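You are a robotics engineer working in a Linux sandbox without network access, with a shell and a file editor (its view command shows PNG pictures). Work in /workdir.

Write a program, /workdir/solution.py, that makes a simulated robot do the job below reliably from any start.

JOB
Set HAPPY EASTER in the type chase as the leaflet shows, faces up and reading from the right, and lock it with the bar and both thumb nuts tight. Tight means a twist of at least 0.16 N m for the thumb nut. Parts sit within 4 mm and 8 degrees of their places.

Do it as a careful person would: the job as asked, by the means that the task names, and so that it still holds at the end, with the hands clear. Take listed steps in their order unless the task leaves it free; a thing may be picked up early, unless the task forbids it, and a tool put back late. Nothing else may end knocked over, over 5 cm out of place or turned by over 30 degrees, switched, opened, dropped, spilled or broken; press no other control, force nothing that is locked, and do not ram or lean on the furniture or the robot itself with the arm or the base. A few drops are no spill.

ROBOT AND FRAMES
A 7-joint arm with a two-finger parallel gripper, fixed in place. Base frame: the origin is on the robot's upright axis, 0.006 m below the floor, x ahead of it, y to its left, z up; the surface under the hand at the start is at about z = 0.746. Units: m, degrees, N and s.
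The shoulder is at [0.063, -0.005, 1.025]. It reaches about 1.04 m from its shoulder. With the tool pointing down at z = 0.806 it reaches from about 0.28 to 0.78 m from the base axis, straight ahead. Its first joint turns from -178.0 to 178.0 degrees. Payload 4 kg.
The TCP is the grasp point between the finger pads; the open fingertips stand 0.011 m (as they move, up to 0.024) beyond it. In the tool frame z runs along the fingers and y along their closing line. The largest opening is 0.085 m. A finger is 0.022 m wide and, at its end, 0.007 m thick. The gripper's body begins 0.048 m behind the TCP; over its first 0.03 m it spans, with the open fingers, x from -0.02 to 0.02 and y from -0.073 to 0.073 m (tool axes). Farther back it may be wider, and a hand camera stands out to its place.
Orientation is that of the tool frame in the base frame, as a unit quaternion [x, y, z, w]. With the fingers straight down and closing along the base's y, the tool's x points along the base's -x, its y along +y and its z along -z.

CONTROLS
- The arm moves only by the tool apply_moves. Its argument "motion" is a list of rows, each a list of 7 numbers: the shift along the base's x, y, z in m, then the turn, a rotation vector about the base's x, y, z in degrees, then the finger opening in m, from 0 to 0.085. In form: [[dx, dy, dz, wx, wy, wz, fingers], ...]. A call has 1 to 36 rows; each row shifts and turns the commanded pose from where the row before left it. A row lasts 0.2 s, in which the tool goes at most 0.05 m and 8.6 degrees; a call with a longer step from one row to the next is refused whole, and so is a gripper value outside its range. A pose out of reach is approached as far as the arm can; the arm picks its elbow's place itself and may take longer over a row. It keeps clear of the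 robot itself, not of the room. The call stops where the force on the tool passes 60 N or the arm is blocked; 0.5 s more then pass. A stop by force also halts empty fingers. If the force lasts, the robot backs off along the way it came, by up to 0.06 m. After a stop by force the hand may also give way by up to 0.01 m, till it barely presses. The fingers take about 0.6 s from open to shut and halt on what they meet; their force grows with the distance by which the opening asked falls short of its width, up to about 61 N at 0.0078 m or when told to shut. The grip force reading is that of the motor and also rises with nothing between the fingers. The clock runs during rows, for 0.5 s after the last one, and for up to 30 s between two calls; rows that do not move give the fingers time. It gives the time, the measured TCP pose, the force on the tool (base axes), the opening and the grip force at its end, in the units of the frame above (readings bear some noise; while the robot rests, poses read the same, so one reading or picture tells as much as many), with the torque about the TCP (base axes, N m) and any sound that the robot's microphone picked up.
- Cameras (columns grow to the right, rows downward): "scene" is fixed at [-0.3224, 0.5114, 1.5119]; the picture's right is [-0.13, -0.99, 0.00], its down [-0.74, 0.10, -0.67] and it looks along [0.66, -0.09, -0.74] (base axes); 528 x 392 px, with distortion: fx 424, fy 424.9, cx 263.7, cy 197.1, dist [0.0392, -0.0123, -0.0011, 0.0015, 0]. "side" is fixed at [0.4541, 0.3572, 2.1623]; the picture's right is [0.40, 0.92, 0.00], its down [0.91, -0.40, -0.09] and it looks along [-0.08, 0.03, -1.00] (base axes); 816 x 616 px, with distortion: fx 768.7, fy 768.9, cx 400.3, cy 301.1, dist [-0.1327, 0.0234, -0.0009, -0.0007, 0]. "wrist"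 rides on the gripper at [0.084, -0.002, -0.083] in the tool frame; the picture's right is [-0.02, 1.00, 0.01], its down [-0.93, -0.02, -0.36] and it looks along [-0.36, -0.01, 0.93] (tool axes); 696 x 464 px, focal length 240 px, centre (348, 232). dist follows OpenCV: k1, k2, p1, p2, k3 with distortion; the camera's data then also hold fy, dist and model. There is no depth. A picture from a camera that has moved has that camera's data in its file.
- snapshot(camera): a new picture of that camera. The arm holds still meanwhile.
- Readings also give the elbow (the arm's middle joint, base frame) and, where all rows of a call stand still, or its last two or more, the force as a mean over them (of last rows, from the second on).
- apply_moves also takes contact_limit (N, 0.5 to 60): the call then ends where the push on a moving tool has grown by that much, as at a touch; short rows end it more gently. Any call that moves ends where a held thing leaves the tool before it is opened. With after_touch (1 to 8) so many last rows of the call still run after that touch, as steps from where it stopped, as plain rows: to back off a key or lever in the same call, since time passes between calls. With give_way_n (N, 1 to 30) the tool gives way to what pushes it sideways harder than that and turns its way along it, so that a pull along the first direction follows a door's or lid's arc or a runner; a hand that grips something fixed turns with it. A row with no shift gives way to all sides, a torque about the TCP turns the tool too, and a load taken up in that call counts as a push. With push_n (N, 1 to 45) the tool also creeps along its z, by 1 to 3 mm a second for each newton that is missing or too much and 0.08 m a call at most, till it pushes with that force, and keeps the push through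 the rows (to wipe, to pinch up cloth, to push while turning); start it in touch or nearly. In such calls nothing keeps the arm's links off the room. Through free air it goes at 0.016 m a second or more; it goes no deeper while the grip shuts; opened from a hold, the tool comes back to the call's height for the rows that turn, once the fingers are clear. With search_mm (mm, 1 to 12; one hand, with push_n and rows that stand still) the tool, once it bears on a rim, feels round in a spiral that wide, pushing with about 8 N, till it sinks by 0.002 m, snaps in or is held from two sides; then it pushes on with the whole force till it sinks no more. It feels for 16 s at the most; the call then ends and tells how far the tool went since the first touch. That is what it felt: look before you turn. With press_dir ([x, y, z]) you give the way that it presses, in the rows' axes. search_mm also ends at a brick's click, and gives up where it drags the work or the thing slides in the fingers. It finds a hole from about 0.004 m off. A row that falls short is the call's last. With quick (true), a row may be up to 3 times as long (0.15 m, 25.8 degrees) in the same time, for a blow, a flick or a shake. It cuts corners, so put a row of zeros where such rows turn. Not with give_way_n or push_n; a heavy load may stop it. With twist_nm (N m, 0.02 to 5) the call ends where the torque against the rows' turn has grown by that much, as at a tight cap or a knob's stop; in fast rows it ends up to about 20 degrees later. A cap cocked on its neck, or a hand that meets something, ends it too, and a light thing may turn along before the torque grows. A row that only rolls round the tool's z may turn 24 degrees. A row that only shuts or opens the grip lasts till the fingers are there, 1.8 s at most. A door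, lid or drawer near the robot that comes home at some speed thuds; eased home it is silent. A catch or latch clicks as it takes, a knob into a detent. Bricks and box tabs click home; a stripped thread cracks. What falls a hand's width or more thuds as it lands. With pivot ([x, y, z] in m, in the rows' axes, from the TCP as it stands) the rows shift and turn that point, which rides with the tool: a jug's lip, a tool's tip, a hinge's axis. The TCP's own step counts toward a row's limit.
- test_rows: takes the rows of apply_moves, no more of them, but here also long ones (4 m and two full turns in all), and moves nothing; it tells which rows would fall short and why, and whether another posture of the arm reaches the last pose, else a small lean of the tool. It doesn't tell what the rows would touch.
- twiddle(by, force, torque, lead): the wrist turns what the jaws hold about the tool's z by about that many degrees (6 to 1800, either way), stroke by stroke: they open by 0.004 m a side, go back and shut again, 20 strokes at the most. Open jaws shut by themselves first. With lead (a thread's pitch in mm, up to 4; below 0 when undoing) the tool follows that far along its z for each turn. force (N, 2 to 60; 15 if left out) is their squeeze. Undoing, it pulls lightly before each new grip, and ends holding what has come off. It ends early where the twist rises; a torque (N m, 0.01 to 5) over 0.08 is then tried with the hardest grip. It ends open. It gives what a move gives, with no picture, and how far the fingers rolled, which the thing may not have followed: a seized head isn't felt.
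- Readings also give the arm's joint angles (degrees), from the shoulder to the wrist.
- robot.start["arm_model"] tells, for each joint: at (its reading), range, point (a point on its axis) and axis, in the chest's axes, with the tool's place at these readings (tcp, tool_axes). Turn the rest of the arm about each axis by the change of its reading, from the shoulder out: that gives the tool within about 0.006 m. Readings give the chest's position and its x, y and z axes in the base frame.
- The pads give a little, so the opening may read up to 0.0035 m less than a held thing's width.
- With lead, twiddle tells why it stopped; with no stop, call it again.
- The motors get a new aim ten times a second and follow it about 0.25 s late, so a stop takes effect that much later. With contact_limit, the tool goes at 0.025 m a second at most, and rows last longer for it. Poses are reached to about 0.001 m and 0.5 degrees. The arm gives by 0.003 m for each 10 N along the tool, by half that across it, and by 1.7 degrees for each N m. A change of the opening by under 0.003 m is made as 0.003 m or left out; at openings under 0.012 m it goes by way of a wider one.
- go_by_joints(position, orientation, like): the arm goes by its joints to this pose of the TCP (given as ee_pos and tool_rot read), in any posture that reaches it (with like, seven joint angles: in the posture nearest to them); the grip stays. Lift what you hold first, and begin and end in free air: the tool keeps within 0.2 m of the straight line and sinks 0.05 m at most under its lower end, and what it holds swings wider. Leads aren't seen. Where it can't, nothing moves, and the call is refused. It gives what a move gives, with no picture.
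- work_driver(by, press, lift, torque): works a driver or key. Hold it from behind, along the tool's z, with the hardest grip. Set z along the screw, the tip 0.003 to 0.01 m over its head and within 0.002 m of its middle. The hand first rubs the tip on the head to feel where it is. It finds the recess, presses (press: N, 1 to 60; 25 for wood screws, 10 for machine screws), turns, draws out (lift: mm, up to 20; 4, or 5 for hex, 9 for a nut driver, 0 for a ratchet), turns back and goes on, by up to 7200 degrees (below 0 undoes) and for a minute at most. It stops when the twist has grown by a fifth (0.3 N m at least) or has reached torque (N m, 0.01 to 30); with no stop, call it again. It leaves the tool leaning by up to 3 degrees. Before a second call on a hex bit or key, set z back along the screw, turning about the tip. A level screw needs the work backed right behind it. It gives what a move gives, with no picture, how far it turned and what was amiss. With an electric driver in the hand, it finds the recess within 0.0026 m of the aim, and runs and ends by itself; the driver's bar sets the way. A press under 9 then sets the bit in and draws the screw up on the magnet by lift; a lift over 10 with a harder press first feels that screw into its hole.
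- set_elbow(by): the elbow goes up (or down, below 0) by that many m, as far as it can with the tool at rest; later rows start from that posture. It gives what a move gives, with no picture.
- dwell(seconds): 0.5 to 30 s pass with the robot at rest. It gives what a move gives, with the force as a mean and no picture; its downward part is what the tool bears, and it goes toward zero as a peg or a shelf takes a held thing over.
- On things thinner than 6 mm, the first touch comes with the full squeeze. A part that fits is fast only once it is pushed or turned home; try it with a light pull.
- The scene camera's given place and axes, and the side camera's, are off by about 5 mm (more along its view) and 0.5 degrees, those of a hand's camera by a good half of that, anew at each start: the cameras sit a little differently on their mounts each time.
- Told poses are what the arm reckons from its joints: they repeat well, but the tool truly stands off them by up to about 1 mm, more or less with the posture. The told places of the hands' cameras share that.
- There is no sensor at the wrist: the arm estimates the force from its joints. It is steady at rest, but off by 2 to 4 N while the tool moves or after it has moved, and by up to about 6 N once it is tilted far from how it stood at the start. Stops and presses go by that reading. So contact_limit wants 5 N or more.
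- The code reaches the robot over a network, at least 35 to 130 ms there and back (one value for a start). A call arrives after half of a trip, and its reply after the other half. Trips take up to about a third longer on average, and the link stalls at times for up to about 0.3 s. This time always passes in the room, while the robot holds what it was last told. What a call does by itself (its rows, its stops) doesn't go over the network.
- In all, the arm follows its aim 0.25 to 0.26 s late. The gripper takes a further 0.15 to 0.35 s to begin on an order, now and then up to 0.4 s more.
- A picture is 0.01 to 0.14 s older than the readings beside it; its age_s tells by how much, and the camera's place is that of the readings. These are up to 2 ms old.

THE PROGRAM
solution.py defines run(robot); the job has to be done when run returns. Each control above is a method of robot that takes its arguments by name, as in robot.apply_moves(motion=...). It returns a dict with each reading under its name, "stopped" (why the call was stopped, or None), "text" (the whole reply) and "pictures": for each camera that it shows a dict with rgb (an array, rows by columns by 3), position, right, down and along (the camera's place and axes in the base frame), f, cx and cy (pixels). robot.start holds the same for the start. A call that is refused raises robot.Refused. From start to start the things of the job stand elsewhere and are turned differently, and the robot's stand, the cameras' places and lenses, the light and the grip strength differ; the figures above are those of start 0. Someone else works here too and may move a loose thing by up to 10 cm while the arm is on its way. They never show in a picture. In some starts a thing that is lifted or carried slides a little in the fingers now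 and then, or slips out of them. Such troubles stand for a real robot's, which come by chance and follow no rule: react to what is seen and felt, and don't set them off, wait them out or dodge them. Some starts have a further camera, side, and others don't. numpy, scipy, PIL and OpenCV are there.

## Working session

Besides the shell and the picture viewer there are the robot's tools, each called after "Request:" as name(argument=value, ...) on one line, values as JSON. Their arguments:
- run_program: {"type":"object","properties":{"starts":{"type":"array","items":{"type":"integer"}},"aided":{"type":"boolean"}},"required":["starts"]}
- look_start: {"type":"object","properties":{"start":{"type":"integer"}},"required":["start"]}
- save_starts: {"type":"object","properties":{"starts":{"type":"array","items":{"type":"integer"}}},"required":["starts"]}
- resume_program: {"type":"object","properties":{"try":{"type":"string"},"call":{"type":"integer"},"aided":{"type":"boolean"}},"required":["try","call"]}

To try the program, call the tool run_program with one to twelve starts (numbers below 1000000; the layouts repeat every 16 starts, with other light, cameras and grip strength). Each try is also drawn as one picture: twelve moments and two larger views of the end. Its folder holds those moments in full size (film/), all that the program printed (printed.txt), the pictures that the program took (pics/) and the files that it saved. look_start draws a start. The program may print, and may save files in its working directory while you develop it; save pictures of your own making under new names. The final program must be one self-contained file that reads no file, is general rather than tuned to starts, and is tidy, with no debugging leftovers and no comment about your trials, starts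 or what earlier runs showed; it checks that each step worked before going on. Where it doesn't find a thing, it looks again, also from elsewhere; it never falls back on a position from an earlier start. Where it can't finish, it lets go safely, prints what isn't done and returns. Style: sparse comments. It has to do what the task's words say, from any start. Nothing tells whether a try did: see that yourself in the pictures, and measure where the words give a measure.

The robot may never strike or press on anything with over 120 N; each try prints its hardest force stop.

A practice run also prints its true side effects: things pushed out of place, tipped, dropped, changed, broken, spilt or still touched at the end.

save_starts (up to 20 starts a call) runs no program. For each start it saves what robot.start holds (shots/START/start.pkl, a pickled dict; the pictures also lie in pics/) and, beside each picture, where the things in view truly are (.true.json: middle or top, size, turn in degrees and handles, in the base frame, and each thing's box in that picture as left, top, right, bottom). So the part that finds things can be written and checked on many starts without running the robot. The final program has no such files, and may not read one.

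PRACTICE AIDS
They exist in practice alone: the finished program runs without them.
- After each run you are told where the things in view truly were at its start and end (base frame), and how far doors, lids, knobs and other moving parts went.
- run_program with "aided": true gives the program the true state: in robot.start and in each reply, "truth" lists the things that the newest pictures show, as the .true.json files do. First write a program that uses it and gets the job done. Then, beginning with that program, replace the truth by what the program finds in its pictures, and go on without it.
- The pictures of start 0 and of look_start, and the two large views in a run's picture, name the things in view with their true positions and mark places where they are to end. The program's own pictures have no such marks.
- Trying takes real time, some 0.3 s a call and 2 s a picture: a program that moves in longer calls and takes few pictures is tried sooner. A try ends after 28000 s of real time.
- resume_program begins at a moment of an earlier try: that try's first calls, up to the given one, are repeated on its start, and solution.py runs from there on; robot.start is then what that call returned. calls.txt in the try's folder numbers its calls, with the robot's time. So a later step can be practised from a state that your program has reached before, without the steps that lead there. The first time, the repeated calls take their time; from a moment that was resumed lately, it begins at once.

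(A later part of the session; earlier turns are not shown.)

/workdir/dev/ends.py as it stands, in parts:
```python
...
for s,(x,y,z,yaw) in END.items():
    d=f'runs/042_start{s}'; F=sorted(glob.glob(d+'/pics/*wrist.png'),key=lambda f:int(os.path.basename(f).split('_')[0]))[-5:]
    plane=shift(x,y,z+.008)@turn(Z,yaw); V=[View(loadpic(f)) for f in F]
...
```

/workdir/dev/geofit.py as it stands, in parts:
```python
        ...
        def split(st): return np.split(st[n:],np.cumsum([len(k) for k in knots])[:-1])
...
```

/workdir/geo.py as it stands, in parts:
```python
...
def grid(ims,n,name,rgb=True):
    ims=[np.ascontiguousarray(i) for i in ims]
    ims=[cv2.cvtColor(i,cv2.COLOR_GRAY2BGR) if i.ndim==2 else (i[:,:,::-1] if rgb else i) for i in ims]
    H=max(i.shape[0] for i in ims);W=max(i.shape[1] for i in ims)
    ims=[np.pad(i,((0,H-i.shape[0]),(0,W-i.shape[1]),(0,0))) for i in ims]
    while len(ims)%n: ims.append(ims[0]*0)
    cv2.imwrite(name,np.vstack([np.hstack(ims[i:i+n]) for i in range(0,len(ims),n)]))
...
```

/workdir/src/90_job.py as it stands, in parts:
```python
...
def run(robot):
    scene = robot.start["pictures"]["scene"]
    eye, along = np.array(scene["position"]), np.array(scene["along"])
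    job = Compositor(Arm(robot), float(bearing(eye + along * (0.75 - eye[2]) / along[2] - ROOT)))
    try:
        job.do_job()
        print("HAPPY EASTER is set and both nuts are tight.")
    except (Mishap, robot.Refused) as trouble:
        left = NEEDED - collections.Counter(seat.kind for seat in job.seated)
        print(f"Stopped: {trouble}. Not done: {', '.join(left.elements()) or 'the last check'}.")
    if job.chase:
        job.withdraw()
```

View /workdir/v/a.jpg

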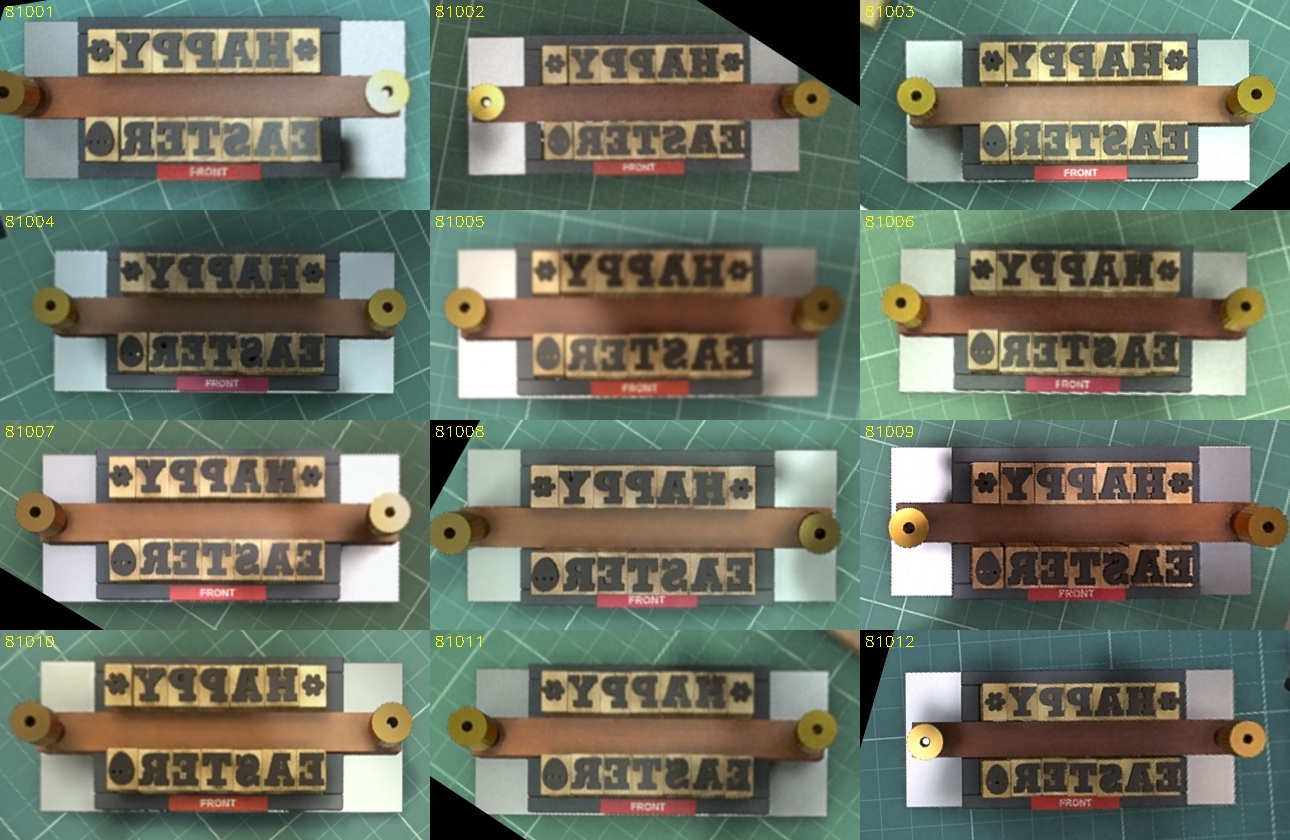

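View /workdir/v/b.jpg

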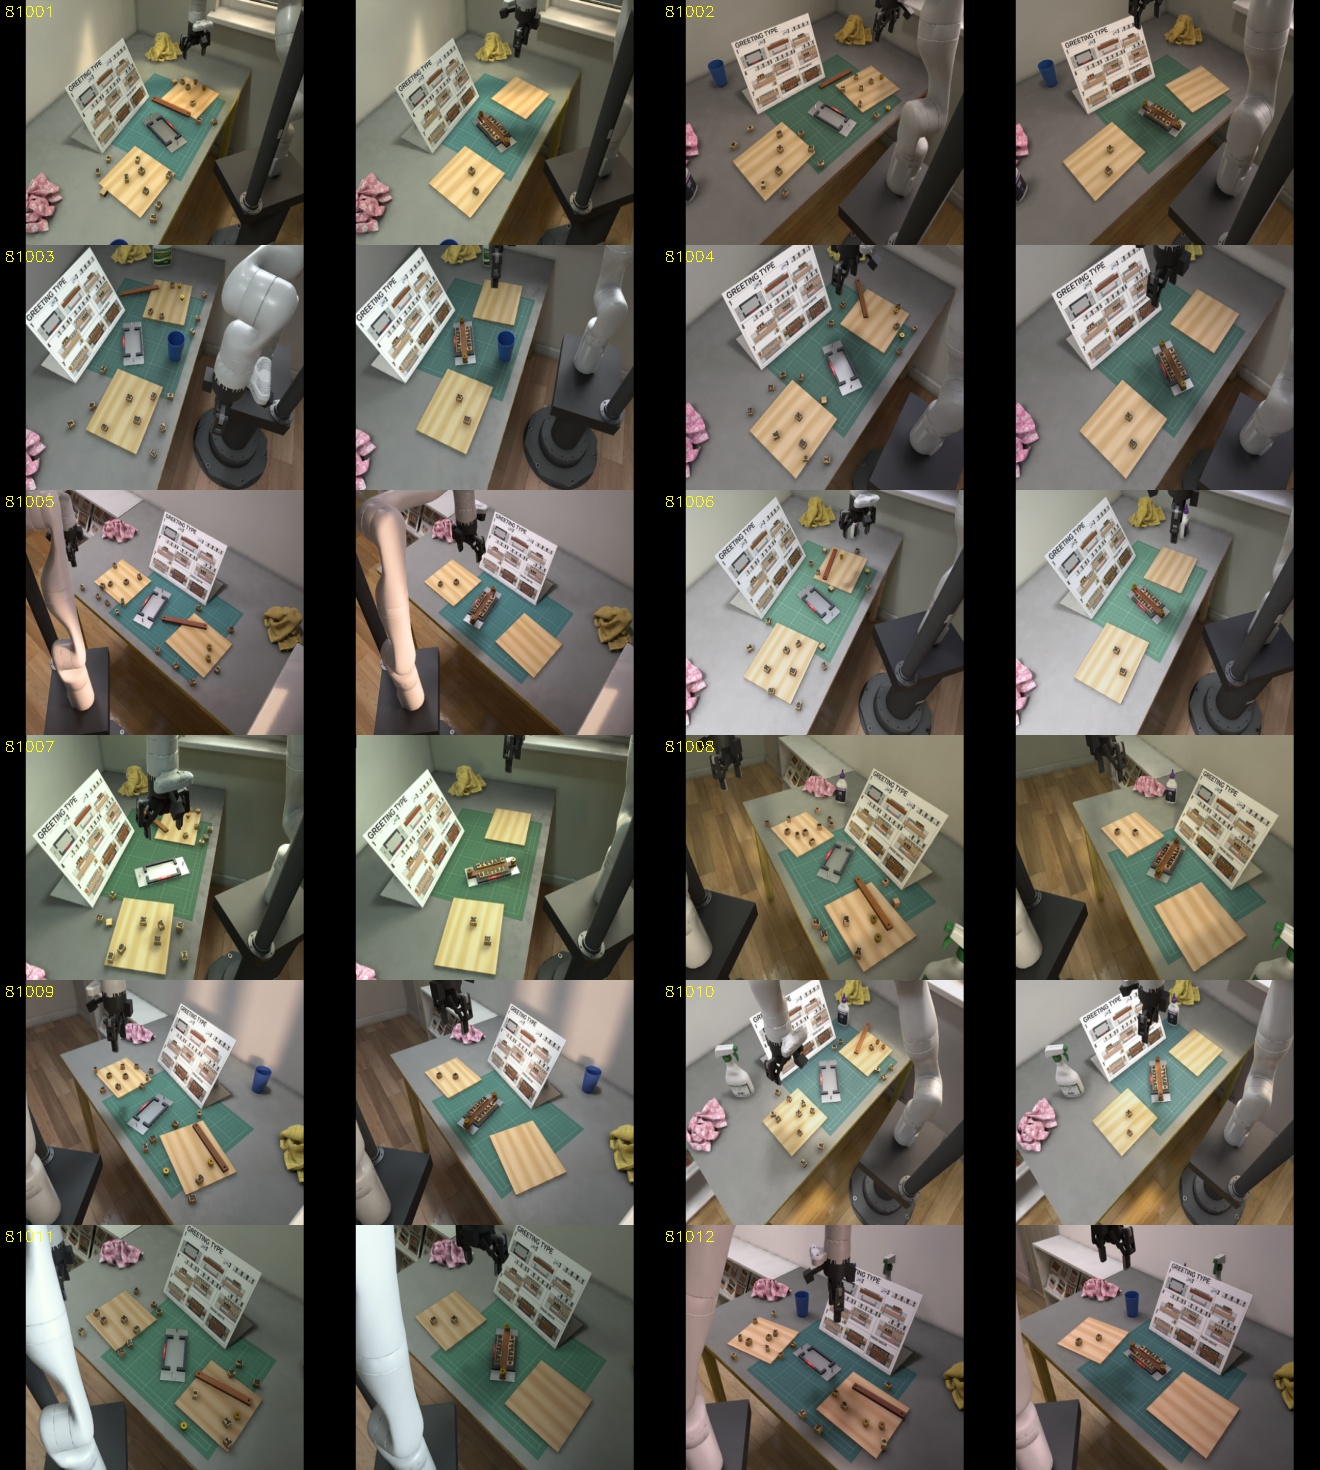

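```bash
cd /workdir; python3 - <<'EOF'
from dev.util import *
rows=[]
for s in range(81001,81013):
    d=f'runs/042_start{s}'; F=sorted(glob.glob(d+'/pics/*wrist.json'),key=lambda f:int(os.path.basename(f).split('_')[0]))
    z=np.array([json.load(open(f))['position'][2] for f in F])
    runs=[(r.start,r.stop) for r, in ndimage.find_objects(ndimage.label(z>.955)[0]) if r.stop-r.start>=4]
    print(s,len(F),[(a,b-a) for a,b in runs])
    for a,b in runs[1:-1]:
        if len(runs)>3:
            ims=[cv2.resize(cv2.imread(F[i][:-4]+'png')[...,::-1],(225,150),interpolation=cv2.INTER_AREA) for i in (a-1,a,a+2)]
            im=np.hstack(ims); cv2.putText(im,f'{s} {a}',(4,16),0,.5,(255,255,0),2); rows.append(im)
rows+=[rows[0]*0]*(len(rows)%2); grid(rows,2,'v/a.jpg')
EOF
```

```text
81001 363 [(0, 34), (93, 32), (215, 5), (358, 5)]
81002 320 [(0, 34), (92, 5), (144, 5), (315, 5)]
81003 358 [(0, 34), (89, 5), (152, 32), (197, 5), (353, 5)]
81004 291 [(0, 34), (158, 5), (286, 5)]
81005 420 [(0, 34), (87, 5), (97, 5), (107, 5), (149, 5), (176, 5), (196, 5), (211, 32), (292, 5), (415, 5)]
81006 314 [(0, 34), (92, 5), (177, 5), (309, 5)]
81007 295 [(0, 34), (70, 5), (148, 5), (290, 5)]
81008 426 [(0, 34), (89, 32), (208, 5), (228, 5), (421, 5)]
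81009 265 [(0, 34), (129, 5), (260, 5)]
81010 260 [(0, 34), (124, 5), (255, 5)]
81011 287 [(0, 34), (101, 5), (152, 5), (282, 5)]
81012 336 [(0, 34), (119, 10), (152, 5), (331, 5)]
```

View /workdir/v/a.jpg

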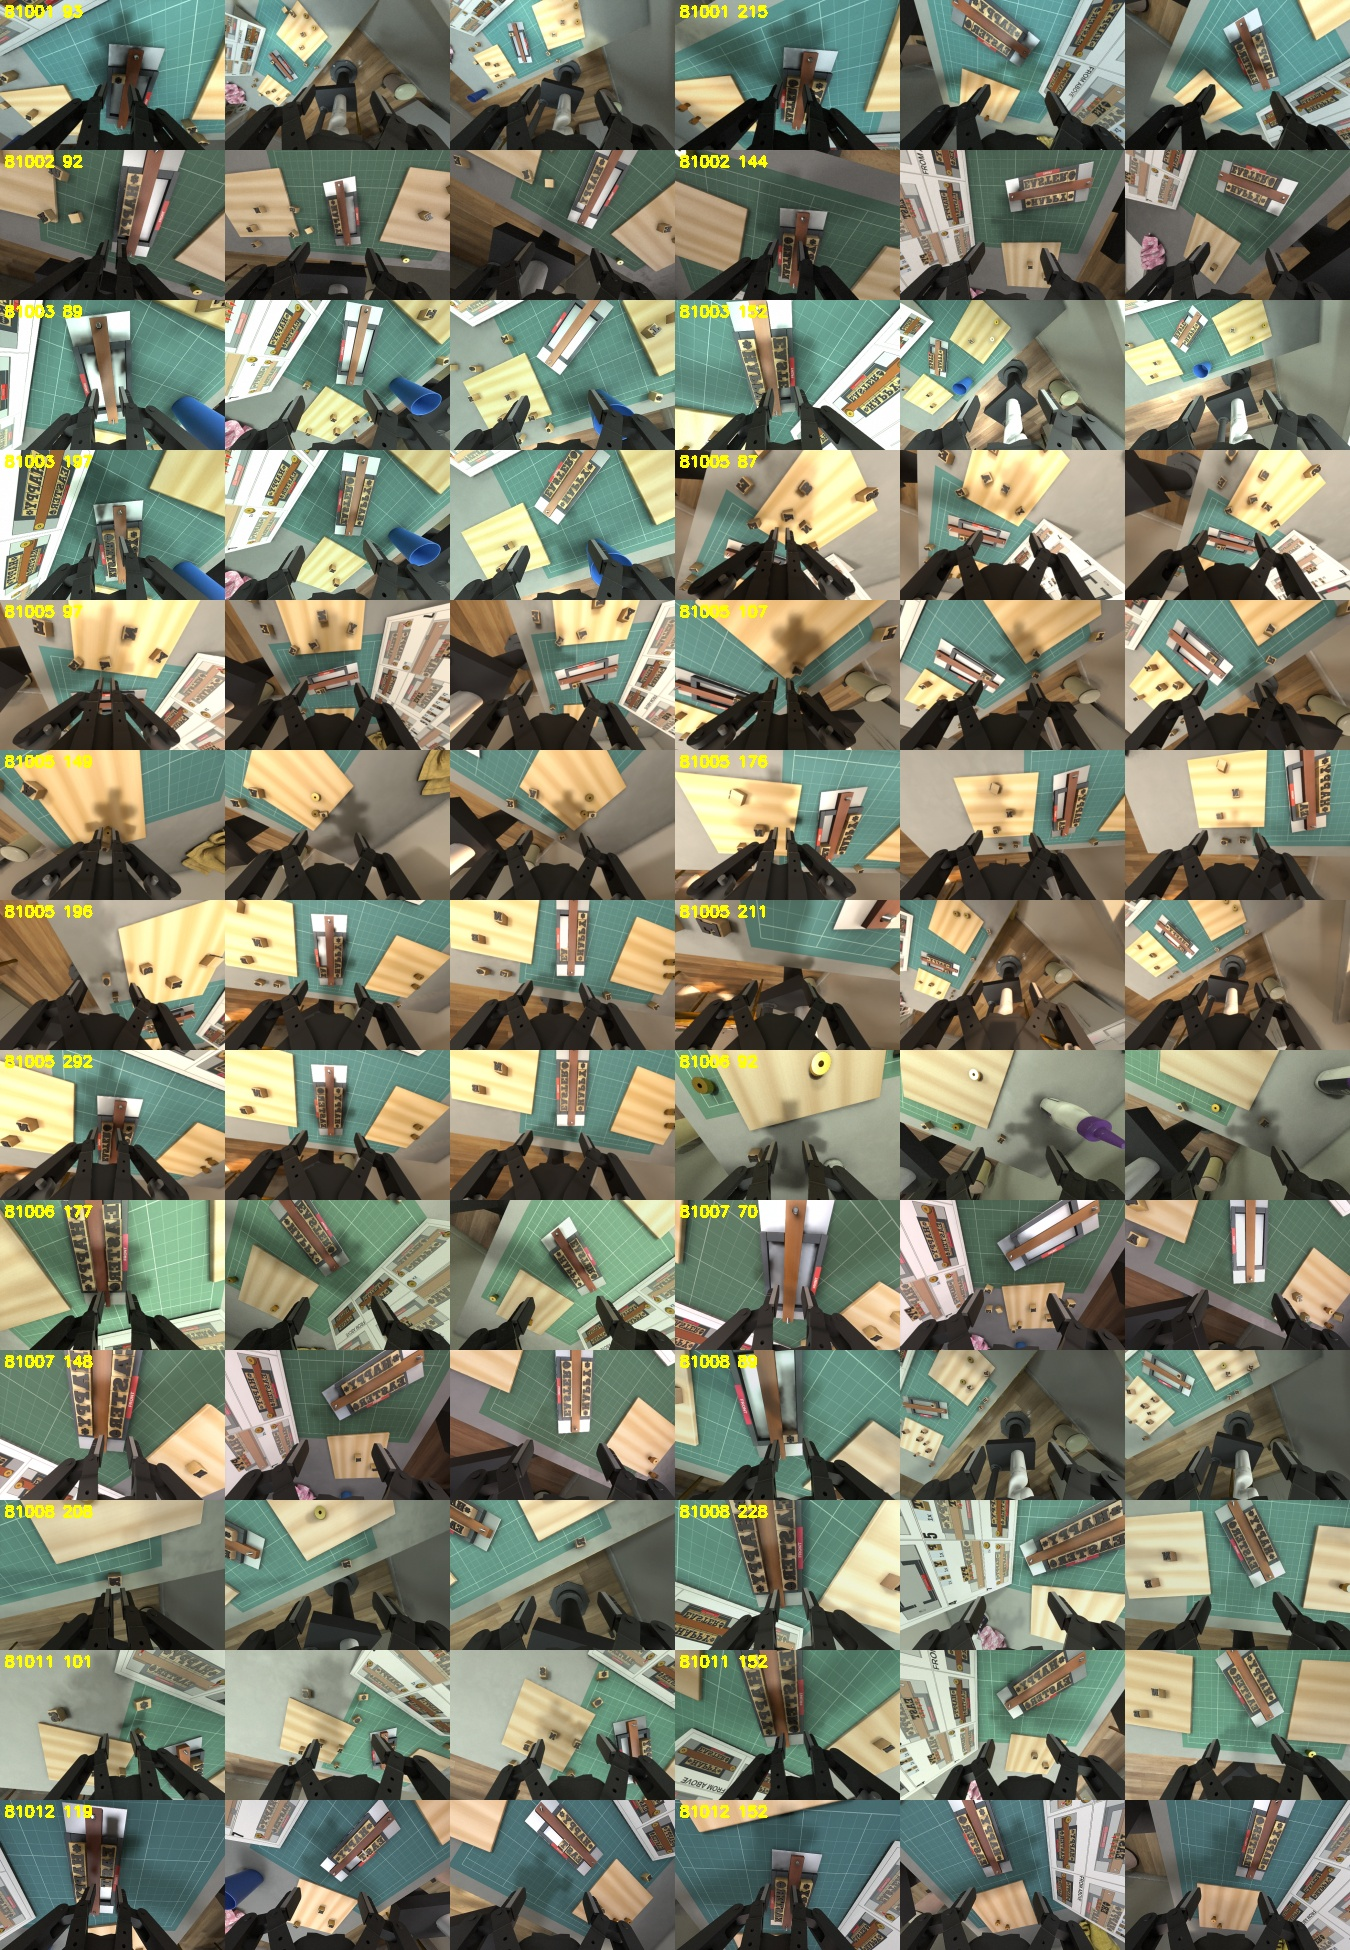

